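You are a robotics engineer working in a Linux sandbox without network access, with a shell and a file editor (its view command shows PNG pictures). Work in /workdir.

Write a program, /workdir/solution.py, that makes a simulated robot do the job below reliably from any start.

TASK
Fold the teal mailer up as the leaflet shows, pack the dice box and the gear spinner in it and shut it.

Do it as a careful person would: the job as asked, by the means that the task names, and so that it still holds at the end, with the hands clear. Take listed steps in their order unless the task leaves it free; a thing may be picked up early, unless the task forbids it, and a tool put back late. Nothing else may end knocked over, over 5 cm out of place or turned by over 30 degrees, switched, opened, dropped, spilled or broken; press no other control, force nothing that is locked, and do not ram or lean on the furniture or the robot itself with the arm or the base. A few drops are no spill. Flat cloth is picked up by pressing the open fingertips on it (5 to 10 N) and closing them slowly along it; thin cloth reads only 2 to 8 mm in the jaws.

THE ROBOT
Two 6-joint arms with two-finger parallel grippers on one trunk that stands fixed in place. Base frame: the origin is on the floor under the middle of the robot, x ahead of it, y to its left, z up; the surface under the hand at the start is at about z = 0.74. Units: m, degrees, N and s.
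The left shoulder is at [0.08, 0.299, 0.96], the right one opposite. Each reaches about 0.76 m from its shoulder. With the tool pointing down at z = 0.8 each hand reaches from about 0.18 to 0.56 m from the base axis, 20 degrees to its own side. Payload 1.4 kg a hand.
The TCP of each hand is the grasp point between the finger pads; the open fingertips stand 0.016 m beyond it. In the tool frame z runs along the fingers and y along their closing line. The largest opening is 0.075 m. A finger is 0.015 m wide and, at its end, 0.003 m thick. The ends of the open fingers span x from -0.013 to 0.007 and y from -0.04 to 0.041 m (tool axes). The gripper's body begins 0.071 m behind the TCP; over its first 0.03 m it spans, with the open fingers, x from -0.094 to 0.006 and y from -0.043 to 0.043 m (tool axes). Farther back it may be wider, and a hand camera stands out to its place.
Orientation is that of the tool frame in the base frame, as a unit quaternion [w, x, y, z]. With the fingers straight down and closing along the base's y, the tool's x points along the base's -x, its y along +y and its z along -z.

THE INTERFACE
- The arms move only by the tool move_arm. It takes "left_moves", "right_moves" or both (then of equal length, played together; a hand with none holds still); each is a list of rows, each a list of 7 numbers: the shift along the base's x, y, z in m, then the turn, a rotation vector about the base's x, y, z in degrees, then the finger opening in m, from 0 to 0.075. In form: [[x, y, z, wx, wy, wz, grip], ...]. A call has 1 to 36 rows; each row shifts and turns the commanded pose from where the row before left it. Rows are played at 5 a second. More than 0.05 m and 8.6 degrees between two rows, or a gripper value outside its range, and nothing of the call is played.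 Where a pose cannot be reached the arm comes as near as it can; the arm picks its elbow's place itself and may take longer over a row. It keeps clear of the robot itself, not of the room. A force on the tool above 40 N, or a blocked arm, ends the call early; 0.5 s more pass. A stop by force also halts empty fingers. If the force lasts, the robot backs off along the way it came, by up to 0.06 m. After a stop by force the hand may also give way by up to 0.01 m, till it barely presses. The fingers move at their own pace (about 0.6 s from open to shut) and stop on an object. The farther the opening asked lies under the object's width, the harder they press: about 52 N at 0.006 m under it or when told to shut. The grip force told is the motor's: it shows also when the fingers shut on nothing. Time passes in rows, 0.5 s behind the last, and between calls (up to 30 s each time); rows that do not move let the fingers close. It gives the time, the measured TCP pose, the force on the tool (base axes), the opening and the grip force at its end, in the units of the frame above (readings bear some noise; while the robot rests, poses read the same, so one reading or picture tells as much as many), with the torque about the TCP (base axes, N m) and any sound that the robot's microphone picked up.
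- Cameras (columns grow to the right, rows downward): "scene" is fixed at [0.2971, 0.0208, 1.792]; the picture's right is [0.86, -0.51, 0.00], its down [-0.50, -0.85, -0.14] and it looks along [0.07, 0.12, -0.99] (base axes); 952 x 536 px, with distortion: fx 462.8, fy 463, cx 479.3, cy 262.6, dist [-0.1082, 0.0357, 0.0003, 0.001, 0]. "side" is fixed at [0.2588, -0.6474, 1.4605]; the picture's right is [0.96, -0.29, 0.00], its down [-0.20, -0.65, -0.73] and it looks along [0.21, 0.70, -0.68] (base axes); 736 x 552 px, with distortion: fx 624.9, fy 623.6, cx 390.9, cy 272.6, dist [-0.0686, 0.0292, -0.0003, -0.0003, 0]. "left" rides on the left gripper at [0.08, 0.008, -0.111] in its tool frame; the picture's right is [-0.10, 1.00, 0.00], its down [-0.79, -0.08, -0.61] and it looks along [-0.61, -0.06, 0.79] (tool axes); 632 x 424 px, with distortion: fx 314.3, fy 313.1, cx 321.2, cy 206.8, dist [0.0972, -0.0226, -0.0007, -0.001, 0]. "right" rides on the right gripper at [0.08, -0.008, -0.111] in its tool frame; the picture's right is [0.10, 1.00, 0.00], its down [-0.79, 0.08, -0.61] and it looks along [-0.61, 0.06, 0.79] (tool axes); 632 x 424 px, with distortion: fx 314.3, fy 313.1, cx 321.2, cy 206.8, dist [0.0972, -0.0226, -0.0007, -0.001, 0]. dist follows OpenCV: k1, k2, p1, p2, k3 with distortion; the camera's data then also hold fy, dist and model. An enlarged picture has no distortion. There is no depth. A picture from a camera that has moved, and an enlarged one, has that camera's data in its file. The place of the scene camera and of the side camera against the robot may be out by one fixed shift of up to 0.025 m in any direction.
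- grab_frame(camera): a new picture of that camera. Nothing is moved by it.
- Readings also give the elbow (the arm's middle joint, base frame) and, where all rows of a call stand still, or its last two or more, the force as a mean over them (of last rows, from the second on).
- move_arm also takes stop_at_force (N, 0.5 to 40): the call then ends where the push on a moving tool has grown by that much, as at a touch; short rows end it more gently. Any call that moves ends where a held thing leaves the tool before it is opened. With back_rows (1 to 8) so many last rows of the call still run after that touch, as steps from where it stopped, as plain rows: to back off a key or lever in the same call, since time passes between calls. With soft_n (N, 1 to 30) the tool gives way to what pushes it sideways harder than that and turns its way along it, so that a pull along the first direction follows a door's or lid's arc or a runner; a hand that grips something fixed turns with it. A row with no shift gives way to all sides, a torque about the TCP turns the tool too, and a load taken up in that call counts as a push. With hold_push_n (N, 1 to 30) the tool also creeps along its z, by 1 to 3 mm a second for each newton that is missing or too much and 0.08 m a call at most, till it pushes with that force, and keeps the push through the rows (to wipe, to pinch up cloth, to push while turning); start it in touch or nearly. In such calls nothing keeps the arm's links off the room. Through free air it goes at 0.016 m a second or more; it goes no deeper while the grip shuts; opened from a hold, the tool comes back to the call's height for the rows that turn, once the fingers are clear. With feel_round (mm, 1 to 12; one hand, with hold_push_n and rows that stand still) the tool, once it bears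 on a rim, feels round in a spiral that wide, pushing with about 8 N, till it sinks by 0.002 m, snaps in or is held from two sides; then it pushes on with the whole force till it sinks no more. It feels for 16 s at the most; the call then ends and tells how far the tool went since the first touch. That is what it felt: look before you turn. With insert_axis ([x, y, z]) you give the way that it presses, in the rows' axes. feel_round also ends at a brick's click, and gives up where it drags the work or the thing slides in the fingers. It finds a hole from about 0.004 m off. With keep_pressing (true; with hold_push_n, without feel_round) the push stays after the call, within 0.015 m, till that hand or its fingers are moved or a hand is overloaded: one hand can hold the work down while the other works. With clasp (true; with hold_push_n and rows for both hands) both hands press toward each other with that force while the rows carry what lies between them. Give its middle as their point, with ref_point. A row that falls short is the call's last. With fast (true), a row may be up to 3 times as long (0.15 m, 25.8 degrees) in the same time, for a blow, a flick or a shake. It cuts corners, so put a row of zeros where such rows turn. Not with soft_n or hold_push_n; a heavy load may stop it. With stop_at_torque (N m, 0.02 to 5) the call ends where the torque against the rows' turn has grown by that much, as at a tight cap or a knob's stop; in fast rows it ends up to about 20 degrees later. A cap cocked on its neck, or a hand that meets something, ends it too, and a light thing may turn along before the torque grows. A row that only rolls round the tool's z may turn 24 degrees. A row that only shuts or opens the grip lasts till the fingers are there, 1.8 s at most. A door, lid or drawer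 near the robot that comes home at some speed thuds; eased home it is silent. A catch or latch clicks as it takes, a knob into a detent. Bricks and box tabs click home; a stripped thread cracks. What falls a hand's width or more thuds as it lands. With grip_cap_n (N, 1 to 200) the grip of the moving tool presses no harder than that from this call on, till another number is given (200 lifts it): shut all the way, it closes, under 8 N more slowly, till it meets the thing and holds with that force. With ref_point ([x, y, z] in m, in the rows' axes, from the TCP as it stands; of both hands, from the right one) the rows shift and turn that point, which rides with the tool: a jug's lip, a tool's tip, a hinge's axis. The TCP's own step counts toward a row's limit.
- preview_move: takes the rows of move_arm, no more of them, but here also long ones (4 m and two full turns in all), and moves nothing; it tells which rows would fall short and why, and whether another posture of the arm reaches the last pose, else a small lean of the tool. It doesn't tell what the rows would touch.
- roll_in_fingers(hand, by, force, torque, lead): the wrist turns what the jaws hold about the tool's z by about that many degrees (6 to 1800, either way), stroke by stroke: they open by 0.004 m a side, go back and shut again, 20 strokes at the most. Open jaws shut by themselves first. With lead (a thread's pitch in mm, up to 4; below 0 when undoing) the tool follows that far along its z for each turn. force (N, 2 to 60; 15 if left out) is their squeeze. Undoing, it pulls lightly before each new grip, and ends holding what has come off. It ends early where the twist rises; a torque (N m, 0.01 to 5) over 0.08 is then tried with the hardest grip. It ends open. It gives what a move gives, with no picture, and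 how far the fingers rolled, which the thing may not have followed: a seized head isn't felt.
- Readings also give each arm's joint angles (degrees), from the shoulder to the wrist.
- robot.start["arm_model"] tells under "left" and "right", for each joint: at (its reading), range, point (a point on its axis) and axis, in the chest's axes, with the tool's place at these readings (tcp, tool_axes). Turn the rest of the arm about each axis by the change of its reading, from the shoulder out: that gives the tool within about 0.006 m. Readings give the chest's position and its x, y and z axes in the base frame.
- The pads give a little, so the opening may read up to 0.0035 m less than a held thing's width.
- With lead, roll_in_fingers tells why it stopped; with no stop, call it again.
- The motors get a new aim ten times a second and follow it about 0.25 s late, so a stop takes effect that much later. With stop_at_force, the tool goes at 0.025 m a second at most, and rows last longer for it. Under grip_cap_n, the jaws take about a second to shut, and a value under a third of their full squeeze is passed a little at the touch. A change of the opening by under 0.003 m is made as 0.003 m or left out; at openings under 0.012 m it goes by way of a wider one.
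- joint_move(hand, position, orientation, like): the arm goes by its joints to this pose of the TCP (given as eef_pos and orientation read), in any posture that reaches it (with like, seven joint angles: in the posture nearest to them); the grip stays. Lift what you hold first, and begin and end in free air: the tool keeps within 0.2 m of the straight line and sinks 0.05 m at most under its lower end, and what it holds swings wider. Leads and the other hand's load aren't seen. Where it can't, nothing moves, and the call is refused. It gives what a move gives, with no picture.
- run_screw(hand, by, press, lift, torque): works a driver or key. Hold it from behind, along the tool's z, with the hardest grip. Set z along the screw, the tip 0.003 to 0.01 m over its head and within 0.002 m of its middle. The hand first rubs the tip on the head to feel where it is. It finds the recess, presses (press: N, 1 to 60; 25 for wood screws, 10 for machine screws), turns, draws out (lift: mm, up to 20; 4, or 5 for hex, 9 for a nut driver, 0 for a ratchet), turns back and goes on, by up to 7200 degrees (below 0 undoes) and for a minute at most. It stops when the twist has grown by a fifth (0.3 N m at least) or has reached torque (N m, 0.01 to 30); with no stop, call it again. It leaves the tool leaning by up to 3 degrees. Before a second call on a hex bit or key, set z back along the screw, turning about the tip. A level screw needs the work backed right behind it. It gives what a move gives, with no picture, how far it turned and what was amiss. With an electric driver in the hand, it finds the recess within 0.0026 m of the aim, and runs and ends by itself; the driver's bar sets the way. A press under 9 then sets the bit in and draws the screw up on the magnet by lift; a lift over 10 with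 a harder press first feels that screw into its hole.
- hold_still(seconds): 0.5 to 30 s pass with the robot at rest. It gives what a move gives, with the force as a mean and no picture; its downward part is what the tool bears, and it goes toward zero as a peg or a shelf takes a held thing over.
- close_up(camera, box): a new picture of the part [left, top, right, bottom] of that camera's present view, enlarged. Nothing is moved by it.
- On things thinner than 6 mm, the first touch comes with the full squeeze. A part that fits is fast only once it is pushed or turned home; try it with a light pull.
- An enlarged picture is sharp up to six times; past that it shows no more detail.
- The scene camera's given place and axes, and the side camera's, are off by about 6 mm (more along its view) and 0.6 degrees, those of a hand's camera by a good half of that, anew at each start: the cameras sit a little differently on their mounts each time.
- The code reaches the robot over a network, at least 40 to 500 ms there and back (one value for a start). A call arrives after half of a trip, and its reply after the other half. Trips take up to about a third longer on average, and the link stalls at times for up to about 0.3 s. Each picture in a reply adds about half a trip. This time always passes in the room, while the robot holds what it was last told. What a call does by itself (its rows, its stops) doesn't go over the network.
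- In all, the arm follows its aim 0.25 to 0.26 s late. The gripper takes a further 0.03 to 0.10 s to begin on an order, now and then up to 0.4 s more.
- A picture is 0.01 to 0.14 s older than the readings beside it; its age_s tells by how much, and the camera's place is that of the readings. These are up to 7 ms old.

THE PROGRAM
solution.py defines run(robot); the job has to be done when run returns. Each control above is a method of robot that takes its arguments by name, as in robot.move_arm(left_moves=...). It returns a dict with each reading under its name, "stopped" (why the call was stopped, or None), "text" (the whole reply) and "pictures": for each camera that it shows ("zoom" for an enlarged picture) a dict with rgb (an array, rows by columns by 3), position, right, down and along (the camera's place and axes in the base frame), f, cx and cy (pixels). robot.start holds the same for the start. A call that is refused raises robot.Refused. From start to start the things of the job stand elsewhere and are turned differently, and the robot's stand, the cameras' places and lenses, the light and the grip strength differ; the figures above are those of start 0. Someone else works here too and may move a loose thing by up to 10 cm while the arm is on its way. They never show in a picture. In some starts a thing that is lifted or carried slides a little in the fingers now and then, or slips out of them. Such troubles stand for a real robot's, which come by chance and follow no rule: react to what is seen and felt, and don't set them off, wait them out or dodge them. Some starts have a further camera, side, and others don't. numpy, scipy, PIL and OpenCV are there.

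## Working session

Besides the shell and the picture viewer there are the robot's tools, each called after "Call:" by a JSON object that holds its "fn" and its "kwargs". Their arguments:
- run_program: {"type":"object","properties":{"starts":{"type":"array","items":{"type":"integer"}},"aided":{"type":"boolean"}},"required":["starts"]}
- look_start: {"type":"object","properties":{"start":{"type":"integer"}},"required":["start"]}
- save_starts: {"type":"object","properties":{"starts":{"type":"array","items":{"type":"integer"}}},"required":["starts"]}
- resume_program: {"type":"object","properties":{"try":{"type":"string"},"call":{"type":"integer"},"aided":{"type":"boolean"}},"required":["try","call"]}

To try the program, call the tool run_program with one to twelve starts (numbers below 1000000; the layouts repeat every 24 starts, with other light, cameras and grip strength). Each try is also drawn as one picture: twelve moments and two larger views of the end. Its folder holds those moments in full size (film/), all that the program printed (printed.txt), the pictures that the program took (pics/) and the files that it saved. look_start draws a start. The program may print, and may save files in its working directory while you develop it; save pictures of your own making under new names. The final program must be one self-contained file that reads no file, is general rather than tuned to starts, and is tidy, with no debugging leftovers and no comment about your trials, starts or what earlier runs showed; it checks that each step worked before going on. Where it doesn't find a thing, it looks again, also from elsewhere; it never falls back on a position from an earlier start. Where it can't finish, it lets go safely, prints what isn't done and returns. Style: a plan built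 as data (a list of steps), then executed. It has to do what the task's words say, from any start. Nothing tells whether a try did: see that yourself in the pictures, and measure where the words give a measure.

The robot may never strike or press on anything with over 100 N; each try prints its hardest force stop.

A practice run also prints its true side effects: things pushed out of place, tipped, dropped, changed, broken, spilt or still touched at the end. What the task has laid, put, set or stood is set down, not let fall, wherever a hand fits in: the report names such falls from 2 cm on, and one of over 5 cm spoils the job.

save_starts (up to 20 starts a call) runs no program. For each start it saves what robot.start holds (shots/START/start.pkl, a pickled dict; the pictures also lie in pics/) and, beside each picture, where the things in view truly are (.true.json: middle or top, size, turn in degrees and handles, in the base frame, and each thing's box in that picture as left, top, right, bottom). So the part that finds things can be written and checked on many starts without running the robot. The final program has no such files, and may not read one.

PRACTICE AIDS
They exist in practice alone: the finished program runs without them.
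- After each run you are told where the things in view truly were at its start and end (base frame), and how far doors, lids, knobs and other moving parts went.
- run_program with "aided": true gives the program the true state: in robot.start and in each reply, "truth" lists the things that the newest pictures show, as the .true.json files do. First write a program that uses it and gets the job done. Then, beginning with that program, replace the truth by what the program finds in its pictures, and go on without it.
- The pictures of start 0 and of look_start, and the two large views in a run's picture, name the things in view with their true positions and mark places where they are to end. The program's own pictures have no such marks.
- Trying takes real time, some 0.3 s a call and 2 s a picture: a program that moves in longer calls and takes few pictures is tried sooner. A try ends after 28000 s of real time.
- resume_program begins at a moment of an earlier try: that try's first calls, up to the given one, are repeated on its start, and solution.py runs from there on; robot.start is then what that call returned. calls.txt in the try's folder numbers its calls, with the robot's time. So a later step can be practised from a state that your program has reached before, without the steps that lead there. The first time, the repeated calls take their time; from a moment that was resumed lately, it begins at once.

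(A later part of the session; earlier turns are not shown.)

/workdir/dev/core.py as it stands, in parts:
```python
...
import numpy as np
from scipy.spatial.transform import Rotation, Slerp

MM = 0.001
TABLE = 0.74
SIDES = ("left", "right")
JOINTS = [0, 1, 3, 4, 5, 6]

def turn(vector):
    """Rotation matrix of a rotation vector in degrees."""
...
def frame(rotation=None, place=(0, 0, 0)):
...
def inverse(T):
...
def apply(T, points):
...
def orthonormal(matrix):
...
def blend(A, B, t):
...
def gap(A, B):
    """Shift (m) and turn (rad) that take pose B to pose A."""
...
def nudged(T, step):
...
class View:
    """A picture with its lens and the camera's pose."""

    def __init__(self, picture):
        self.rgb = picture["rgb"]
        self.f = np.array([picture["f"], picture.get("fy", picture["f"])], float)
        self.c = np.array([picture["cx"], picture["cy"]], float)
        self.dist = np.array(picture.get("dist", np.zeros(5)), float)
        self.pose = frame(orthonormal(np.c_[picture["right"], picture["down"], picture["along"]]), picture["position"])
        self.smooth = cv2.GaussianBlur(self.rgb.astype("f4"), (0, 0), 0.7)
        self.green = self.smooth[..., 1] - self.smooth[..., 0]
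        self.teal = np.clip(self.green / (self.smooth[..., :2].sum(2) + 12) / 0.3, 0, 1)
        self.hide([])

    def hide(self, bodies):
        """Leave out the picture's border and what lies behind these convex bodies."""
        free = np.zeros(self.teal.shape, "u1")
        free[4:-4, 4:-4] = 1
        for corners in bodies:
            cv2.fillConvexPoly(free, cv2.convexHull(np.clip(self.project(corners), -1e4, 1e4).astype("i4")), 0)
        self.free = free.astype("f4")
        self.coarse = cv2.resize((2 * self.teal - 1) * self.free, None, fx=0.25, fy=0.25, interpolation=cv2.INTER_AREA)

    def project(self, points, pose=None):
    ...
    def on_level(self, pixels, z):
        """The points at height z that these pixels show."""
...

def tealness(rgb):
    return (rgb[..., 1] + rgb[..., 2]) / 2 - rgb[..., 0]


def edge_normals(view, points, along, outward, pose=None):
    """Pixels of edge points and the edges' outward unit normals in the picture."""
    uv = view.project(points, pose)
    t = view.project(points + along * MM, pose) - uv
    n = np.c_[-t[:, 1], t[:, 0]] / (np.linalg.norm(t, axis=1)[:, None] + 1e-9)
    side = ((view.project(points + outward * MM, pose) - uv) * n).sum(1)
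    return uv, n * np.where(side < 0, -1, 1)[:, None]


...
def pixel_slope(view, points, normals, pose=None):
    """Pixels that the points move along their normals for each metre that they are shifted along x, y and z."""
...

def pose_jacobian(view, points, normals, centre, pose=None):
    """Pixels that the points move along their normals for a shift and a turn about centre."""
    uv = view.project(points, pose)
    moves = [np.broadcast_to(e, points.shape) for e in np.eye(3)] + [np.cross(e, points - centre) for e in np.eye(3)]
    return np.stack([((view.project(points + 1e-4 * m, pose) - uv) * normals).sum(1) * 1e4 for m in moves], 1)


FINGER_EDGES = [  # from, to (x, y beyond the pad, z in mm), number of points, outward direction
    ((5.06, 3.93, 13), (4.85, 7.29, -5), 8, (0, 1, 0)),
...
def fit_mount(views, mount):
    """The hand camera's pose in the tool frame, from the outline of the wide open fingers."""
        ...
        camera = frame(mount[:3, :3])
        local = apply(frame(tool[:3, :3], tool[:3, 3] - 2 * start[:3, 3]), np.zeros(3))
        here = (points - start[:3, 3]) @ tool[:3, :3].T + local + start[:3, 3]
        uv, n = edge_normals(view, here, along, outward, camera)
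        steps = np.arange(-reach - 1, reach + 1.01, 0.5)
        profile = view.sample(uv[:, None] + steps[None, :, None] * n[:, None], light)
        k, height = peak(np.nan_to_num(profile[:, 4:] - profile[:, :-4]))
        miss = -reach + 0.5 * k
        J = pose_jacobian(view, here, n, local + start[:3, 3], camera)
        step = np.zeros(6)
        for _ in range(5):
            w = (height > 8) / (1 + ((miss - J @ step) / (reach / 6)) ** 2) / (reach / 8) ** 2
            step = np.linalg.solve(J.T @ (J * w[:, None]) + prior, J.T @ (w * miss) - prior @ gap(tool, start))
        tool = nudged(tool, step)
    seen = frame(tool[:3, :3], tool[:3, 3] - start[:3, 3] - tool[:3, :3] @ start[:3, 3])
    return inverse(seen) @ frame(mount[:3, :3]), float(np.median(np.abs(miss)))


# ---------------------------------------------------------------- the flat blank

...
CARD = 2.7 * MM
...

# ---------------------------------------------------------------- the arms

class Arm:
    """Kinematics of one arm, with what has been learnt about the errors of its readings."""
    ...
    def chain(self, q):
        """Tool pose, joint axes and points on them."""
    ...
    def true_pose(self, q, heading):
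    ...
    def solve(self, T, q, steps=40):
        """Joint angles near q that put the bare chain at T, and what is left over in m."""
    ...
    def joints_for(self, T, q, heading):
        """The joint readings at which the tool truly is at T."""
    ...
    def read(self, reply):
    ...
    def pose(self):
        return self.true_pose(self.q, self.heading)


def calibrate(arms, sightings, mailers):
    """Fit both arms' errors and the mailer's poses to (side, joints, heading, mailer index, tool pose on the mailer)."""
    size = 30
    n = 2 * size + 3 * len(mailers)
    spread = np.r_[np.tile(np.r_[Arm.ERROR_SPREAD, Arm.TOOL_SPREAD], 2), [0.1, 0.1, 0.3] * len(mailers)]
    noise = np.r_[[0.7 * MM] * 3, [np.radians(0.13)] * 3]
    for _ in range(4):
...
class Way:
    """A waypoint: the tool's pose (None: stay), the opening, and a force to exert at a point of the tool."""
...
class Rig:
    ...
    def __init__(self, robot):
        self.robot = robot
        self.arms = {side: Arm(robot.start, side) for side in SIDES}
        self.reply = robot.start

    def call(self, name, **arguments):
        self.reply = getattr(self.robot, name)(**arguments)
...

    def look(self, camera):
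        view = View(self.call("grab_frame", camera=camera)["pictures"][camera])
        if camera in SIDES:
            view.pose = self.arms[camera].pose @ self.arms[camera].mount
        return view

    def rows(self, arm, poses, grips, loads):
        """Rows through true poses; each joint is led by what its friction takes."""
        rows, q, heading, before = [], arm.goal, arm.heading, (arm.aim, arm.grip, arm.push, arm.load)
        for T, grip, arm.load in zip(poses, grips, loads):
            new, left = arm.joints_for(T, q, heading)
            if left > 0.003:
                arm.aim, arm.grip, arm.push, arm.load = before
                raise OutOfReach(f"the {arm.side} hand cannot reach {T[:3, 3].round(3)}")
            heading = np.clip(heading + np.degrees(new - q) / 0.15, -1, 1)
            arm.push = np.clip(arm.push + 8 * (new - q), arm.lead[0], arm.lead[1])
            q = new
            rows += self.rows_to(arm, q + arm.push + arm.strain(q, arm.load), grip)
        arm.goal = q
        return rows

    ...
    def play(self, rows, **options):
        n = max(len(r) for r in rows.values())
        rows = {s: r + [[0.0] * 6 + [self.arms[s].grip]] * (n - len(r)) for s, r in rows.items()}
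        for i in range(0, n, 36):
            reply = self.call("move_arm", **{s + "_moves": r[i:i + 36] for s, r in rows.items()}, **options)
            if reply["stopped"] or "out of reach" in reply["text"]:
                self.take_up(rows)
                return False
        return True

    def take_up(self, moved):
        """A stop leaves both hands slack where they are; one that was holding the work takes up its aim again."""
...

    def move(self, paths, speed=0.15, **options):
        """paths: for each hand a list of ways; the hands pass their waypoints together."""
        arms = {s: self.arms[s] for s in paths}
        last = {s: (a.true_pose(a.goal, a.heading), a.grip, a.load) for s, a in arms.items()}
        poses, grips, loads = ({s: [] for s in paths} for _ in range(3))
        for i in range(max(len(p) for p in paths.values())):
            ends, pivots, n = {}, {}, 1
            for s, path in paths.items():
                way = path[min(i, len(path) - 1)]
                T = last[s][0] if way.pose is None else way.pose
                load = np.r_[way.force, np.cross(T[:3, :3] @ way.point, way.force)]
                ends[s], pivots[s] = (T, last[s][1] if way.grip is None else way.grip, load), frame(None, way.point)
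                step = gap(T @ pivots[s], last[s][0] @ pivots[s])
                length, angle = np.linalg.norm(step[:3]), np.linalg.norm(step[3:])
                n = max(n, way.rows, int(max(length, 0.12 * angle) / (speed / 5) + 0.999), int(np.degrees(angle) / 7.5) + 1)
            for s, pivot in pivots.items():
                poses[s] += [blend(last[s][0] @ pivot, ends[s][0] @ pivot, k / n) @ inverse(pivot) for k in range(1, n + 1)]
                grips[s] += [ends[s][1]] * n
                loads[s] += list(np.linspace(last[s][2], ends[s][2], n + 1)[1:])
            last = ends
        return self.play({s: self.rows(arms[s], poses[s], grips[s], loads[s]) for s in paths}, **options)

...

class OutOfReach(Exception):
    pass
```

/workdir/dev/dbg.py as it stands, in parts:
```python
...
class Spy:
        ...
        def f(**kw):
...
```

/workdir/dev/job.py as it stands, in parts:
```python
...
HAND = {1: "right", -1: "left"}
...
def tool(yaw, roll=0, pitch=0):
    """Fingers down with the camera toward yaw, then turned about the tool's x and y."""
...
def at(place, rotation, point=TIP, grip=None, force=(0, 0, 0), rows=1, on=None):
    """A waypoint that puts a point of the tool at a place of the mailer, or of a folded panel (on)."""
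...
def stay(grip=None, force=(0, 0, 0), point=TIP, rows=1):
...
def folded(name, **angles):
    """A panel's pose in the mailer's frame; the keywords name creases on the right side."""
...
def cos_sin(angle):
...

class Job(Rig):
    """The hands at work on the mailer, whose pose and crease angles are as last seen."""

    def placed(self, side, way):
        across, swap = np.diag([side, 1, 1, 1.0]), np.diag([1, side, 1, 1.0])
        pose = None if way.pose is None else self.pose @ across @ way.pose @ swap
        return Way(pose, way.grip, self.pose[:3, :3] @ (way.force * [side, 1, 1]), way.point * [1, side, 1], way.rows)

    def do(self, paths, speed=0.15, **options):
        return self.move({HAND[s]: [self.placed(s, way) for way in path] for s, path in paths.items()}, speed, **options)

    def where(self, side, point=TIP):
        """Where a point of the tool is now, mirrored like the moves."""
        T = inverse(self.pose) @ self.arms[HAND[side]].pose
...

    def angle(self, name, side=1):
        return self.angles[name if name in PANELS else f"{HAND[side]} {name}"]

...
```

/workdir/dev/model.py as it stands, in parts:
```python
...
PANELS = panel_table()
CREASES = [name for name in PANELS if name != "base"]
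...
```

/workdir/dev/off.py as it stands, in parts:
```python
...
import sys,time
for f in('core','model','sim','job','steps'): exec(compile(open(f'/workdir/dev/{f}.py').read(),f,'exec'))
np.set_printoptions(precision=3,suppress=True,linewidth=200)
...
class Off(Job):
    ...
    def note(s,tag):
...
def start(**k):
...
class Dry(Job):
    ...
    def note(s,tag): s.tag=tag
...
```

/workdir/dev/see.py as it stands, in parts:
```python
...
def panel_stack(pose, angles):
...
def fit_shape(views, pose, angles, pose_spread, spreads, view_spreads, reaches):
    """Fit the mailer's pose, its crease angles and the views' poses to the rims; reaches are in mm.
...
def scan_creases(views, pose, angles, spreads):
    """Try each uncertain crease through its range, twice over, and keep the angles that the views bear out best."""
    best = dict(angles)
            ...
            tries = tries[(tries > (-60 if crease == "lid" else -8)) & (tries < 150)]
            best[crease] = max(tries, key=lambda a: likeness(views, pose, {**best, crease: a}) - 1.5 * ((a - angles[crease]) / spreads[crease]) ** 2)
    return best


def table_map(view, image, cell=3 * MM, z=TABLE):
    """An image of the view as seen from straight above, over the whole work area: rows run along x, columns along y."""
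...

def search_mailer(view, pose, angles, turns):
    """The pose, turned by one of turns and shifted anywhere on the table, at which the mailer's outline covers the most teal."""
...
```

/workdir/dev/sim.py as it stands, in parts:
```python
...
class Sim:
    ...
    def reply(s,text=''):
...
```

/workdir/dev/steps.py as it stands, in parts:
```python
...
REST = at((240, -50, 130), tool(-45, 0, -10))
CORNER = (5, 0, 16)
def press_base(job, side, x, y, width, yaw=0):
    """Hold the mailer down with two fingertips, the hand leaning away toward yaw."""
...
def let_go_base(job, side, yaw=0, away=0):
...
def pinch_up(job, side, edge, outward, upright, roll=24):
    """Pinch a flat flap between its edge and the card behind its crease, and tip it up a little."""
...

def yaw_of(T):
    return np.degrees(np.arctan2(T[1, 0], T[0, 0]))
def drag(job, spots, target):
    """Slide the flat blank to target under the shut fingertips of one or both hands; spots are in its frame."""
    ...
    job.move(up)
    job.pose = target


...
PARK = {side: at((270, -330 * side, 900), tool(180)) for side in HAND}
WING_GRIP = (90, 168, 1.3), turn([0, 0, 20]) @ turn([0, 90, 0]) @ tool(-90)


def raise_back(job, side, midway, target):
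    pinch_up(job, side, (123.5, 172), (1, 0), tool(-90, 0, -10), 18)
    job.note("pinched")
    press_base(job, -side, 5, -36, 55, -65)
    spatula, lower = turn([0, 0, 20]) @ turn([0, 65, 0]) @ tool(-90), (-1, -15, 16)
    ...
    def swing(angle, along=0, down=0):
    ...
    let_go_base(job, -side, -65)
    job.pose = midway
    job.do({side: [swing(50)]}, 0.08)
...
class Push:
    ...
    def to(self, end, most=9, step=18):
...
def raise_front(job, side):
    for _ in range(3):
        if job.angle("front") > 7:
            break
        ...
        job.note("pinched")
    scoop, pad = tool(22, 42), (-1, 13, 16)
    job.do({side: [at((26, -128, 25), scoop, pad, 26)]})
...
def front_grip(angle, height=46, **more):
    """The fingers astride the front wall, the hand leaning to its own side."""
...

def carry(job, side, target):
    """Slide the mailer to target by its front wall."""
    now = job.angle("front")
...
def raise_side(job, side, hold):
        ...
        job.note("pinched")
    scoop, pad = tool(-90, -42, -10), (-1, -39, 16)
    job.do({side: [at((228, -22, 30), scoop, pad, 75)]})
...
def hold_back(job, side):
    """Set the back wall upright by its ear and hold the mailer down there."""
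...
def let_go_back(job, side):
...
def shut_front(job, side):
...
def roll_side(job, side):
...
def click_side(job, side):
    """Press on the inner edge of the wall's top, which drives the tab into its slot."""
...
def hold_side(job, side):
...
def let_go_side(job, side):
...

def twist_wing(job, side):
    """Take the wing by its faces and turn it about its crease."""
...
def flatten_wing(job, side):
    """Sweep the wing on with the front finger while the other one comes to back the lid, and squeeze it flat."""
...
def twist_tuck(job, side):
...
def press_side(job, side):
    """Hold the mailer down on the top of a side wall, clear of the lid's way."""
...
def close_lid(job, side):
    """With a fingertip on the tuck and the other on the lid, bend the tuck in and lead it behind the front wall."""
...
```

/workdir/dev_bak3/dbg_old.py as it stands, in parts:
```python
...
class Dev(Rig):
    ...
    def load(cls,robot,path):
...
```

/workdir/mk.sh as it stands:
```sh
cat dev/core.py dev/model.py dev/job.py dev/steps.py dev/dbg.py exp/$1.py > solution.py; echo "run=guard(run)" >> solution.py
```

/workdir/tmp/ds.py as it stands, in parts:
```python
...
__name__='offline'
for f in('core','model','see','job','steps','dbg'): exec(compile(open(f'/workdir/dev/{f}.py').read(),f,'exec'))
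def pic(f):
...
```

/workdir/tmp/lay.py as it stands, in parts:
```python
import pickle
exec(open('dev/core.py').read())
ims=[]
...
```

```bash
cd /workdir && python3 - <<'E'
s=open('dev/core.py').read()
a=s.index('# ---------------------------------------------------------------- the flat blank'); b=s.index('# ---------------------------------------------------------------- the arms')
s=s[:a]+s[b:]
s=s.replace('TABLE = 0.74\n','TABLE = 0.74\nCARD = 2.7 * MM\n')
a=s.index('def tealness'); b=s.index('def edge_normals'); s=s[:a]+s[b:]
a=s.index('def pose_jacobian'); b=s.index('FINGER_EDGES'); s=s[:a]+s[b:]
s=s.replace("        J = pose_jacobian(view, here, n, local + start[:3, 3], camera)\n","        slope = pixel_slope(view, here, n, camera)\n        J = np.c_[slope, np.cross(here - local - start[:3, 3], slope)]\n")
s=s.replace("""            cv2.fillConvexPoly(free, cv2.convexHull(np.clip(self.project(corners), -1e4, 1e4).astype("i4")), 0)
""","""            if ((corners - self.pose[:3, 3]) @ self.pose[:3, 2]).min() > 0.01:
                cv2.fillConvexPoly(free, cv2.convexHull(self.project(corners).astype("i4")), 0)
""")
s=s.replace('''    def __init__(self, picture):
        self.rgb = picture["rgb"]''','''    def __init__(self, picture, pose=None, bodies=()):
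        self.rgb = picture["rgb"]''')
s=s.replace('''        self.pose = frame(orthonormal(np.c_[picture["right"], picture["down"], picture["along"]]), picture["position"])
''','''        told = frame(orthonormal(np.c_[picture["right"], picture["down"], picture["along"]]), picture["position"])
        self.pose = told if pose is None else pose
''').replace("        self.hide([])\n","        self.hide(bodies)\n")
s=s.replace('''        return self.true_pose(self.q, self.heading)

''','''        return self.true_pose(self.q, self.heading)

    def bodies(self):
        """The corners of the fingers and of the gripper's body, with a margin."""
        finger = [(x, self.width / MM / 2 + y, z) for x, z, thick in ((7, 18, 5), (-9, 18, 5), (9, -60, 32), (-94, -68, 32)) for y in (-2, thick)]
        body = [(x, y, z) for x in (9, -96) for y in (-62, 62) for z in (-55, -100)]
        return [apply(self.pose, np.array(corners) * MM) for corners in (finger, np.multiply(finger, [1, -1, 1]), body)]

''')
s=s.replace('''        self.reply = robot.start

''','''        self.lenses = {camera: View(robot.start["pictures"][camera]) for camera in ("scene", *SIDES)}
        self.scene = self.lenses["scene"].pose
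        self.reply = robot.start
        self.adrift = False

''')
a=s.index('    def look(self, camera)'); b=s.index('    def rows(self')
s=s[:a]+'''    def look(self, camera, points=None):
        """A new picture; with points, an enlarged one of the part that holds them."""
        pose = self.arms[camera].pose @ self.arms[camera].mount if camera in SIDES else self.scene
        lens = self.lenses[camera]
        if points is not None:
            pixels = np.clip(lens.project(points, pose), 0, lens.teal.shape[::-1])
            box = [int(v) for v in (*pixels.min(0), *pixels.max(0))]
        if points is None or min(box[2] - box[0], box[3] - box[1]) < 20:
            picture = self.call("grab_frame", camera=camera)["pictures"][camera]
        else:
            picture = self.call("close_up", camera=camera, box=box)["pictures"]["zoom"]
        return View(picture, pose, [body for arm in self.arms.values() for body in arm.bodies()])

'''+s[b:]
s=s.replace('''            if reply["stopped"] or "out of reach" in reply["text"]:
                self.take_up(rows)
                return False
''','''            self.adrift |= bool(reply["stopped"]) or "out of reach" in reply["text"]
            if reply["stopped"]:
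                self.take_up(rows)
                return False
''')
s=s.replace('''    def move(self, paths,''','''    def anchor(self):
        """In free air: tell the robot outright where the hands are aimed, should its aims have drifted from these."""
        for side, arm in self.arms.items():
            if self.adrift or np.degrees(np.abs(arm.goal - arm.q)).max() > 1.5:
                x, y, z, w = Rotation.from_matrix(arm.aim[:3, :3]).as_quat().tolist()
                self.call("joint_move", hand=side, position=arm.aim[:3, 3].tolist(), orientation=[w, x, y, z], like=np.insert(np.degrees(arm.goal), 2, 0).tolist())
        self.adrift = False

    def reaches(self, side, poses):
        """Whether the hand can go through these poses, by its own joints' ranges and by the robot's word."""
        arm = self.arms[side]
        q, last, rows = arm.goal, arm.aim, []
        for T in poses:
            q, left = arm.joints_for(T, q, arm.heading)
            if left > 0.001 or np.degrees(np.minimum(q - arm.limits[:, 0], arm.limits[:, 1] - q)).min() < 6 or np.degrees(q[2]) > 160:
                return False
            step, last = gap(arm.chain(q)[0], last), arm.chain(q)[0]
            rows.append([*step[:3].tolist(), *np.degrees(step[3:]).tolist(), 0.075])
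        return "fall short" not in self.call("preview_move", **{side + "_moves": rows})["text"]

    def move(self, paths,''')
s=s.replace('''raise OutOfReach(f"the {arm.side} hand cannot reach {T[:3, 3].round(3)}")''','''raise Trouble(f"the {arm.side} hand cannot reach {T[:3, 3].round(3)}")''').replace('class OutOfReach(Exception):\n    pass','class Trouble(Exception):\n    """A step cannot go on as it was meant to."""')
open('dev/core.py','w').write(s)
for f in('off',): t=open(f'dev/{f}.py').read().replace('OutOfReach','Trouble').replace("('core','model','sim','job','steps')","('core','model','sim','see','job','steps','items','plan')"); open(f'dev/{f}.py','w').write(t)

s=open('dev/job.py').read()
s=s.replace('''class Job(Rig):
    """The hands at work on the mailer, whose pose and crease angles are as last seen."""

''','''def lying(x, y, yaw):
    return frame(turn([0, 0, yaw]), [x, y, TABLE])


def yaw_of(T):
    return np.degrees(np.arctan2(T[1, 0], T[0, 0]))


def around(pose, angles, margin):
    """Points that enclose the mailer with a margin in mm."""
    corners = np.vstack([apply(T, np.c_[outline, np.zeros(len(outline))] * MM) for T, (_, _, _, outline) in zip(panel_stack(pose, angles), PANELS.values())])
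    return (corners[:, None] + np.vstack([np.eye(3), -np.eye(3)]) * margin * MM).reshape(-1, 3)


LOOKOUT = {HAND[side]: [at((345, -245 * side, 1050), tool(-109 * side, 0, -38), grip=75)] for side in HAND}
POSE_SPREAD = np.r_[0.01, 0.01, 0.0003, np.radians([0.15, 0.15, 6])]
VIEW_SPREAD = np.r_[[1 * MM] * 3, np.radians([0.15] * 3)]


class Job(Rig):
    """The hands at work on the mailer, whose pose and crease angles are as last seen."""

    def __init__(self, robot):
        super().__init__(robot)
        self.pose = lying(0.42, 0, 0)
        self.angles = dict.fromkeys(CREASES, 0.0)
        self.spreads = dict.fromkeys(CREASES, 1.0)
        self.usual = dict(self.spreads)
        self.lead = 1
        self.items = {}

    def crease(self, name, side):
        name = name.replace("_", " ")
        return name if name in PANELS else f"{HAND[side]} {name}"

    def expect(self, side, spread, **angles):
        """Note the angles that creases should have now, and by how much they may differ."""
        for name, angle in angles.items():
            crease = self.crease(name, side)
            self.angles[crease], self.spreads[crease], self.usual[crease] = angle, spread, min(spread, 5)

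    def stand_back(self):
        self.move(LOOKOUT, 0.3)
        self.anchor()

    def see(self):
        """Measure the mailer's pose and crease angles with the scene camera and both hands' cameras."""
        self.stand_back()
        for attempt in range(3):
            if attempt:
                for _ in range(2):
                    self.pose = search_mailer(self.look("scene"), self.pose, self.angles, range(-180, 180, 4) if attempt > 1 else range(-40, 41, 4))[0]
            views = [self.look(camera, around(self.pose, self.angles, 25)) for camera in self.lenses]
            pose, angles, share = measure(views, self.pose, self.angles, self.spreads)
            if share > 0.55:
                self.pose, self.angles, self.spreads = lying(*pose[:2, 3], yaw_of(pose)), angles, dict(self.usual)
                return
        raise Trouble("the mailer cannot be made out")

''')
s=s.replace('''        return self.angles[name if name in PANELS else f"{HAND[side]} {name}"]''','''        return self.angles[self.crease(name, side)]''')
open('dev/job.py','w').write(s)

s=open('dev/see.py').read()
s=s.replace('''def table_map(''','''def measure(views, pose, angles, spreads):
    """The mailer's pose and crease angles near the expected ones, and the share of its rim that fits the views."""
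    loose = [VIEW_SPREAD] * len(views)
    pose = fit_shape(views, pose, angles, POSE_SPREAD, spreads, np.multiply(loose, 1e-3), (16, 12, 9, 7, 5, 4))[0]
    doubt = spreads
    for _ in range(2):
        angles = scan_creases(views, pose, angles, doubt)
        pose, angles, _, (fitting, shown) = fit_shape(views, pose, angles, POSE_SPREAD, {c: min(spreads[c], 8) for c in CREASES}, loose, (6, 4, 3, 2, 2))
        doubt = {c: 20 if fitting[k] < 0.4 * shown[k] - 2 and spreads[c] > 1 else 1 for k, c in enumerate(CREASES, 1)}
        if max(doubt.values()) == 1:
            break
    return pose, angles, fitting.sum() / max(shown.sum(), 100)


def table_map(''')
s=s.replace("best[crease] = max(tries, key=","best[crease] = max([*tries, best[crease]], key=")
open('dev/see.py','w').write(s)

s=open('dev/steps.py').read()
a=s.index('def yaw_of'); b=s.index('WING_GRIP =')
s=s[:a]+'''def drag(job, tracks):
    """Slide what lies under the shut fingertips of one or both hands along tracks in the base frame."""
    down, along, up = {}, {}, {}
    for side, track in tracks.items():
        track = np.array(track) / MM
        back = (job.arms[HAND[side]].points[0] / MM - track)[:, :2]
        far = np.linalg.norm(back, axis=1).max()
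        lean = tool(np.degrees(np.arctan2(back[3, 1], back[3, 0])), 0, -np.clip((far - 400) / 4.5, 15, 42))
        ahead = np.gradient(track, axis=0)
        ahead /= np.linalg.norm(ahead, axis=1)[:, None] + 1
        down[HAND[side]] = [at(track[0] + [0, 0, z], lean, CORNER, 0) for z in (70, 10)]
        along[HAND[side]] = [at(track[0], lean, CORNER), stay(force=(0, 0, -9), point=CORNER, rows=2)]
        along[HAND[side]] += [at(p, lean, CORNER, force=4 * a - [0, 0, 9]) for p, a in zip(track[1:], ahead[1:])]
        up[HAND[side]] = [stay(point=CORNER, rows=2), at(track[-1] + [0, 0, 70], lean, CORNER)]
    job.move(down, 0.2)
    job.move(along, 0.08)
    job.move(up)


def stage(side, x, y, skew):
    """A pose of the mailer with its lid away from the robot, but for a skew toward this side."""
    return lying(x, -side * y, -90 - side * skew)


def off_stage(job):
    """The shift and the turn that the flat blank lacks for its back wall to be folded."""
    miss = gap(stage(job.lead, 0.385, 0.045, 31), job.pose)
    return miss[:2], np.degrees(miss[5])


def arrange(job, side):
    """Shift or swivel the flat blank toward its place. The fingertips slip a little, so they go a little farther."""
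    shift, angle = off_stage(job)
    x, y = job.pose[:2, 3]
    if abs(angle) > 20:
        shift = np.zeros(2) if 0.33 < x < 0.45 and abs(y) < 0.08 else np.array([0.42 - x, -y])
    length = np.linalg.norm(shift)
    if length > (0.012 if abs(angle) < 8 else 0.03):
        spots = {1 if 2 * y + shift[1] < 0 else -1: np.zeros(2)}
        target = nudged(job.pose, np.r_[shift, 0, 0, 0, 0] * min(1.2 + 0.01 / length, 0.12 / length))
    else:
        angle = np.clip(1.25 * angle + 5 * np.sign(angle), -70, 70)
        right = 95 * MM * np.array(cos_sin(-90 - yaw_of(job.pose) - angle / 2))
        spots, target = {1: right, -1: -right}, job.pose @ frame(turn([0, 0, angle]))
    drag(job, {s: [apply(blend(job.pose, target, t), [*spot, CARD]) for t in np.linspace(0, 1, 7)] for s, spot in spots.items()})
    job.stand_back()
    job.pose = search_mailer(job.look("scene"), blend(job.pose, target, 0.8), job.angles, range(-32, 33, 4))[0]


def tip_wing(job, side):
    pinch_up(job, side, (123.5, 172), (1, 0), tool(-90, 0, -10), 18)


def tip_front(job, side):
    pinch_up(job, side, (30, -112.2), (0, -1), tool(0, 0, -20), 20)


def tip_side(job, side):
    pinch_up(job, side, (209.6, -24), (1, 0), tool(-90, 0, -10), 24)


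'''+s[b:]
s=s.replace('''def raise_back(job, side, midway, target):
    pinch_up(job, side, (123.5, 172), (1, 0), tool(-90, 0, -10), 18)
    job.note("pinched")
''','''def raise_back(job, side):
''').replace("job.pose = midway","job.pose = stage(side, 0.435, -0.02, 24)").replace('''    job.pose = target
    job.do({side: [swing(80)]}''','''    job.pose = stage(side, 0.44, 0, 0)
    job.do({side: [swing(80)]}''')
a=s.index('    for _ in range(3):\n        if job.angle("front")'); b=s.index('    scoop, pad = tool(22, 42)'); s=s[:a]+s[b:]
a=s.index('    for _ in range(3):\n        if job.angle("inner"'); b=s.index('    scoop, pad = tool(-90, -42, -10)'); s=s[:a]+s[b:]
s=s.replace('def carry(job, side, target):\n    """Slide the mailer to target by its front wall."""','WORKPLACE = stage(1, 0.412, 0, 0)\n\n\ndef carry(job, side):\n    """Slide the mailer to where both hands reach all of it, by its front wall."""').replace('''    job.pose = target
    job.do({side: [front_grip(now)]}''','''    job.pose = WORKPLACE
    job.do({side: [front_grip(now)]}''')
s=s.replace('''def twist_wing(''','''def first_side(job, side):
    raise_side(job, side, lambda: press_base(job, -side, 25, 0, 0))
    shut_front(job, side)
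    let_go_base(job, -side)
    hold_back(job, -side)
    roll_side(job, side)
    let_go_back(job, -side)
    click_side(job, side)


def second_side(job, side):
    raise_side(job, side, lambda: hold_side(job, -side))
    roll_side(job, side)
    let_go_side(job, -side)


def twist_wing(''')
s+='''

def fold_wing(job, side):
    hold_side(job, -side)
    twist_wing(job, side)
    flatten_wing(job, side)
    let_go_side(job, -side)


def fold_tuck(job, side):
    hold_side(job, -side)
    twist_tuck(job, side)
    let_go_side(job, -side)


def shut(job, side):
    press_side(job, -side)
    close_lid(job, side)
    job.do({-side: [stay(point=CORNER, rows=2), at((130, -5, 100), tool(0, 0, -62)), REST]})
'''
open('dev/steps.py','w').write(s)
E
cat > dev/items.py <<'E'


# ---------------------------------------------------------------- learning the robot's errors

def fit_view(view, pose, reaches=(20, 14, 10, 6, 4, 3, 2, 2)):
    """Correct a view's pose by the flat blank at pose; gives how many rim points fit and how many there are."""
    flat = dict.fromkeys(CREASES, 0.0)
    view.pose = pose @ inverse(search_mailer(view, pose, flat, range(-12, 13, 4))[0]) @ view.pose
    return fit_shape([view], pose, flat, [1e-6] * 6, dict.fromkeys(CREASES, 1e-3), [[0.05] * 3 + [0.1] * 3], reaches)[3].sum(1)


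def find_blank(job):
    """The flat blank's pose as the scene camera shows it."""
    flat = dict.fromkeys(CREASES, 0.0)
    for x, y in ((270, 480), (420, 450), (200, 330)):
        job.move({HAND[side]: [at((x, -y * side, 960), tool(180), grip=75)] for side in HAND}, 0.3)
        pose = search_mailer(job.look("scene"), job.pose, flat, range(0, 360, 4))[0]
        view = job.look("scene", around(pose, flat, 25))
        pose, _, _, counts = fit_shape([view], pose, flat, POSE_SPREAD, dict.fromkeys(CREASES, 1e-3), [VIEW_SPREAD * 1e-3], (12, 8, 6, 4, 3))
        if counts[0].sum() > 60:
            return lying(*pose[:2, 3], yaw_of(pose)), view
    raise Trouble("the flat mailer is not to be seen")


def sight_blank(job, side, chance):
    """Look at the blank with one hand from many postures; gives the sightings for calibrate."""
    arm, home, sights = job.arms[HAND[side]], Way(job.arms[HAND[side]].pose), []
    for _ in range(20000):
        R = tool(180 + 35 * side + chance.uniform(-90, 90), chance.uniform(-35, 35), chance.uniform(-40, 15))
        T = frame(R, job.pose[:3, 3] + [chance.uniform(-0.15, 0.12), -side * chance.uniform(-0.08, 0.2), chance.uniform(0.1, 0.18)])
        eye, sight = apply(T, [0.08, 0, -0.111]), R @ [-0.5, 0, 0.86]
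        aimed = np.linalg.norm(eye + sight * (TABLE - eye[2]) / sight[2] - apply(job.pose, [0, 0.05, 0])) < 0.1
        if aimed and T[0, 3] < 0.55 and eye[0] > 0.22 and job.reaches(arm.side, [T]):
            job.move({arm.side: [Way(T)]}, 0.25)
            view = job.look(arm.side)
            fitting, shown = fit_view(view, job.pose)
            if fitting > max(60, 0.7 * shown):
                sights.append((view, arm.q, arm.heading, arm.goal + arm.push - arm.q))
            if len(sights) == 11:
                break
    job.move({arm.side: [home]}, 0.25)
    if len(sights) < 6:
        raise Trouble(f"the {arm.side} hand's camera does not make out the flat mailer")
    views, _, headings, lags = zip(*sights)
    arm.mount = fit_mount(views, arm.mount)[0]
    for j, (heading, lag) in enumerate(zip(np.transpose(headings), np.transpose(lags))):
        A = np.c_[np.ones(len(lag)), heading]
        middle, half = np.linalg.solve(A.T @ A + np.eye(2), A.T @ lag + [0, arm.lead[1, j]])
        arm.lead[:, j] = middle + np.array([-1, 1]) * max(half, 0.001)
    return [(arm.side, q, heading, 0, inverse(job.pose) @ view.pose @ inverse(arm.mount)) for view, q, heading, _ in sights]


def survey(job, side):
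    """Find the blank, and learn from pictures of it where the hands and the scene camera truly are."""
    job.pose, chance = find_blank(job)[0], np.random.default_rng(1)
    sightings = sight_blank(job, -1, chance) + sight_blank(job, 1, chance)
    again, view = find_blank(job)
    if np.abs(gap(again, job.pose) * [1, 1, 1, 0.2, 0.2, 0.2]).max() > 2 * MM:
        raise Trouble("the mailer has been moved")
    poses = [job.pose]
    misses = calibrate(job.arms, sightings, poses)
    job.note(f"calibrated {(misses.std(0) * 1000).round(1)}")
    job.pose, job.lead = poses[0], 1 if poses[0][1, 1] < 0 else -1
    view.pose = job.pose @ inverse(again) @ view.pose
    fit_shape([view], job.pose, job.angles, [1e-6] * 6, dict.fromkeys(CREASES, 1e-3), [[0.02] * 3 + [0.01] * 3], (6, 4, 3, 2, 2))
    job.scene = view.pose


# ---------------------------------------------------------------- the things to pack

class Item:
    """A thing to pack: its outline and height in mm, and how strongly a pixel has its colour."""

    def __init__(self, name, outline, height, colour, least):
        self.name, self.height, self.colour, self.least = name, height, colour, least
        self.corners = np.array([(x, y, z) for x, y in outline for z in (0, height)]) * MM
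        self.width = 2 * max(y for _, y in outline)
        self.round = len(outline) > 4

    def blobs(self, view, z):
        """The hulls, in pixels, of the patches of its colour that are about its size."""
        mask = ((self.colour(*np.moveaxis(view.smooth, 2, 0)) > self.least) & (view.free > 0)).astype("u1")
        scale = view.f[0] * MM / abs(view.pose[2, 3] - z)
        mask = cv2.morphologyEx(mask, cv2.MORPH_CLOSE, np.ones((int(4 * scale) * 2 + 3,) * 2, "u1"))
        hulls = [cv2.convexHull(c)[:, 0].astype(float) for c in cv2.findContours(mask, cv2.RETR_EXTERNAL, cv2.CHAIN_APPROX_SIMPLE)[0]]
        areas = [cv2.contourArea(view.on_level(h, z)[:, :2].astype("f4")) / MM ** 2 if len(h) > 2 else 0 for h in hulls]
        return [h for area, h in sorted(zip(areas, hulls), key=lambda pair: -pair[0]) if 700 < area < 9000]

    def fit(self, view, z=TABLE):
        """Its pose in a view, standing at height z, by the reach of its outline in all directions; None if it is not there."""
        ways = np.array([cos_sin(a) for a in range(0, 360, 10)])
        for hull in self.blobs(view, z + self.height * MM):
            spots = view.on_level(hull, z + self.height * MM)[:, :2]
            reach, farthest = (spots @ ways.T).max(0), (spots @ ways.T).argmax(0)
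            whole = cv2.erode(view.free, np.ones((7, 7)))[hull[farthest, 1].astype(int), hull[farthest, 0].astype(int)] > 0

            def misses(p):
                corners = apply(frame(turn([0, 0, p[2]]), [p[0] * MM, p[1] * MM, z]), self.corners)
                miss = ((view.on_level(view.project(corners), z + self.height * MM)[:, :2] @ ways.T).max(0) - reach) / MM
                return np.where(whole, miss, np.minimum(miss, 0))

            middle = (spots.min(0) + spots.max(0)) / 2 / MM
            best = min((least_squares(misses, [*middle, yaw], loss="cauchy", diff_step=1e-4) for yaw in ((45,) if self.round else (30, 90, 150))), key=lambda r: r.cost)
            if (np.abs(best.fun[whole]) < 2.5).sum() >= 15:
                return frame(turn([0, 0, best.x[2]]), [*best.x[:2] * MM, z])
        return None


DICE = Item("dice box", [(-42, -23), (42, -23), (42, 23), (-42, 23)], 18, lambda r, g, b: np.minimum(b - g, 3 * (r - g)) / (b + g + 12), 0.06)
SPINNER = Item("gear spinner", [26 * np.array(cos_sin(a)) for a in range(0, 360, 15)], 16, lambda r, g, b: np.minimum(r - g, r - b) / (r + g + 12), 0.2)
ITEM = {1: DICE, -1: SPINNER}


def find_item(job, item):
    """Look for it with the scene camera, with the hands out of the way in turn, and then with the hands' cameras."""
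    for camera, x, y in (("scene", 0, 0), ("scene", 200, 330), ("scene", 300, 600), ("left", 380, 300), ("right", 380, 300)):
        if x:
            job.move({HAND[side]: [at((x, -y * side, 1060), tool(180), grip=75)] for side in HAND}, 0.3)
        view = job.look(camera)
        for hull in item.blobs(view, TABLE)[:4]:
            middle = view.on_level(hull, TABLE).mean(0)
            if 0.15 < middle[0] < 0.8 and abs(middle[1]) < 0.7:
                pose = item.fit(job.look(camera, middle + 0.09 * np.array([(1, 0, 0), (-1, 0, 0), (0, 1, 0), (0, -1, 0)])))
                if pose is not None:
                    return pose
    raise Trouble(f"the {item.name} is not to be seen")


def holding(pose, yaw, pitch, back=0, up=0, **more):
    """The waypoint that has a thing at pose between the fingers, or lies so many mm back along the fingers and up from there."""
    R = tool(yaw, 0, pitch)
    place = pose[:3, 3] / MM + [0, 0, 4 + up] + 5 * np.array([*cos_sin(yaw), 0]) - back * R[:, 2]
    return at(place, R, CORNER, **more)


def pick(job, side, item, pitches):
    """Take hold of it; gives the hand's yaw and pitch."""
    arm, pose = job.arms[HAND[side]], find_item(job, item)
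    for _ in range(6):
        home = np.degrees(np.arctan2(*(arm.points[0] - pose[:3, 3])[1::-1]))
        yaws = home + np.array([0, 30, -30, 60, -60]) if item.round else yaw_of(pose) + np.array([0, 180])
        yaws = sorted(yaws, key=lambda yaw: -cos_sin(yaw - home)[0])
        grasps = ((yaw, pitch) for pitch in pitches for yaw in yaws if job.reaches(arm.side, [holding(pose, yaw, pitch, back).pose for back in (65, 0)]))
        yaw, pitch = next(grasps, (None, None))
        if yaw is None:
            toward = np.array([0.4, -0.3 * side, TABLE]) - pose[:3, 3]
            drag(job, {side: [apply(pose, [0, 0, item.height * MM]) + t * toward / np.linalg.norm(toward) for t in np.linspace(0, 0.09, 7)]})
            seen = None
        else:
            job.move({arm.side: [holding(pose, yaw, pitch, 65, grip=75)]}, 0.25)
            seen = item.fit(job.look(arm.side))
        if seen is None:
            job.stand_back()
            pose = find_item(job, item)
            continue
        moved, pose = np.linalg.norm(gap(seen, pose)[:2]), seen
        swivel = 0 if item.round else (yaw_of(seen) - yaw + 90) % 180 - 90
        job.note(f"{item.name} moved {moved / MM:.1f} {swivel:.1f} grasp {yaw:.0f} {pitch}")
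        if moved < 0.015 and abs(swivel) < 12:
            job.move({arm.side: [holding(pose, yaw + swivel, pitch, 25), holding(pose, yaw + swivel, pitch)]}, 0.08)
            job.move({arm.side: [stay(0, rows=7)]}, grip_cap_n=15)
            if abs(arm.width / MM - item.width + 1) < 4.5:
                job.move({arm.side: [holding(pose, yaw + swivel, pitch, up=16)]}, 0.08)
                return yaw + swivel, pitch
            job.move({arm.side: [stay(75, rows=3), holding(pose, yaw + swivel, pitch, 65)]})
    raise Trouble(f"the {item.name} cannot be taken hold of")


def bring(job, side, item, ways, speed):
    arm = job.arms[HAND[side]]
    if not job.move({arm.side: ways}, speed) or arm.width / MM < item.width - 8:
        raise Trouble(f"the {item.name} has slipped from the fingers")


def park(job, side):
    """Set a thing down to the side, out of the way of the folding."""
    item, arm = ITEM[side], job.arms[HAND[side]]
    yaw, pitch = pick(job, side, item, (-20, -5, -32, -42, 12))
    spot = lying(0.42, -0.46 * side, 0)
    bring(job, side, item, [holding(spot, 180, pitch, up=16)], 0.15)
    job.move({arm.side: [holding(spot, 180, pitch, force=(0, 0, -2)), stay(force=(0, 0, -2), rows=2)]}, 0.05)
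    job.move({arm.side: [stay(75, rows=4), holding(spot, 180, pitch, up=70)]}, grip_cap_n=200)


PACKED = {DICE: (23, 5), SPINNER: (-19, 14)}


def pack(job, side):
    """Set a thing down in the mailer."""
    item, arm = ITEM[side], job.arms[HAND[side]]
    yaw, pitch = pick(job, side, item, (-22, -30))
    lifted = Way(frame(None, (0, 0, 0.07)) @ arm.pose)
    yaw, (x, y) = yaw_of(job.pose) - 90, PACKED[item]
    above = job.pose @ frame(None, (x * MM, min(y, 1 if item is DICE else y) * MM, CARD))
    bring(job, side, item, [lifted, holding(above, yaw, pitch, up=80)], 0.15)
    job.note("above")
    bring(job, side, item, [holding(above, yaw, pitch, up=6)], 0.06)
    spot = job.pose @ frame(None, (x * MM, y * MM, CARD))
    job.move({arm.side: [holding(spot, yaw, pitch, up=2), holding(spot, yaw, pitch, force=(0, 0, -2), rows=3)]}, 0.05)
    job.note("down")
    job.move({arm.side: [stay(item.width + 4, rows=4), holding(spot, yaw, pitch, up=30)]}, 0.08, grip_cap_n=200)
    if item is SPINNER:
        lean = tool(-90, 0, -22)
        job.do({side: [at((-22, y, 36), lean, grip=0), at((-22, y, 9), lean), at((4, y, 9), lean), at((-4, y, 40), lean), at((0, 0, 100), lean)]}, 0.06)
    else:
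        job.move({arm.side: [holding(spot, yaw, pitch, up=100)]})
    job.note("packed")
E
sed -i 's/^from scipy.spatial.transform/from scipy.optimize import least_squares\nfrom scipy.spatial.transform/' dev/core.py
cat > tmp/i1.py <<'E'
exec(open('/workdir/tmp/ds.py').read()); exec(open('dev/items.py').read())
from collections import Counter
for it in(DICE,SPINNER):
  for cam in('scene','left','right'):
    E=[];N=Counter()
    for k in range(40):
        st=pickle.load(open(f'shots/{k}/start.pkl','rb')); t=[x for x in json.load(open(f'shots/{k}/pics/000_{cam}.true.json'))['things'] if x['name']==it.name]
        v=View(st['pictures'][cam],None,[b for h in SIDES for b in Arm(st,h).bodies()]); P=it.fit(v); bl=len(it.blobs(v,TABLE))
        N[('in' if t else 'out','blob' if bl else 'none','fit' if P is not None else 'no')]+=1
        if t and P is not None: E.append([*((P[:2,3]-t[0]['centre'][:2])*1000),(yaw_of(P)-t[0]['yaw']+90)%180-90])
        if P is not None and(not t or np.abs(E[-1][:2]).max()>45): print('false',k,cam,P[:2,3])
    print(it.name,cam,dict(N),np.abs(E).max(0).round(0) if E else '')
E
python3 tmp/i1.py
```

```text
dice box scene {('in', 'blob', 'no'): 17, ('in', 'blob', 'fit'): 19, ('in', 'none', 'no'): 4} [45. 30. 86.]
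dice box left {('in', 'none', 'no'): 31, ('in', 'blob', 'fit'): 6, ('in', 'blob', 'no'): 3} [34. 37.  9.]
dice box right {('in', 'blob', 'fit'): 25, ('in', 'blob', 'no'): 9, ('in', 'none', 'no'): 6} [19. 42.  6.]
gear spinner scene {('in', 'blob', 'fit'): 30, ('in', 'none', 'no'): 9, ('in', 'blob', 'no'): 1} [26. 27. 87.]
gear spinner left {('in', 'none', 'no'): 17, ('in', 'blob', 'fit'): 20, ('in', 'blob', 'no'): 3} [25. 22. 81.]
false 21 right [0.5665 0.3875]
gear spinner right {('in', 'none', 'no'): 33, ('in', 'blob', 'fit'): 6, ('in', 'blob', 'no'): 1} [62. 73. 64.]
```

```bash
cd /workdir && cat > tmp/i2.py <<'E'
exec(open('/workdir/tmp/ds.py').read()); exec(open('dev/items.py').read())
ims=[]
for it,cam in((DICE,'scene'),(SPINNER,'scene'),(DICE,'right')):
    for k in range(40):
        st=pickle.load(open(f'shots/{k}/start.pkl','rb')); t=[x for x in json.load(open(f'shots/{k}/pics/000_{cam}.true.json'))['things'] if x['name']==it.name][0]
        v=View(st['pictures'][cam],None,[b for h in SIDES for b in Arm(st,h).bodies()]); P=it.fit(v); bl=it.blobs(v,TABLE)
        if 'box' in t and(not bl if cam=='scene' else P is None):
            im=(v.rgb*(.6+.4*v.free[...,None])).astype('u1'); 
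            for h in bl: cv2.polylines(im,[h.astype('i4')],1,(0,255,0))
            l,tp,r,b=t['box']; c=np.array([l+r,tp+b])/2; s=max(r-l,b-tp)*1.3
            ims.append(cv2.resize(cv2.getRectSubPix(im,(int(s),int(s)),tuple(c)),(120,120)))
while len(ims)%10: ims.append(ims[0]*0)
cv2.imwrite('tmp/a.png',np.vstack([np.hstack(ims[i:i+10]) for i in range(0,len(ims),10)])[...,::-1])
E
python3 tmp/i2.py
```

```text
(no output)
```

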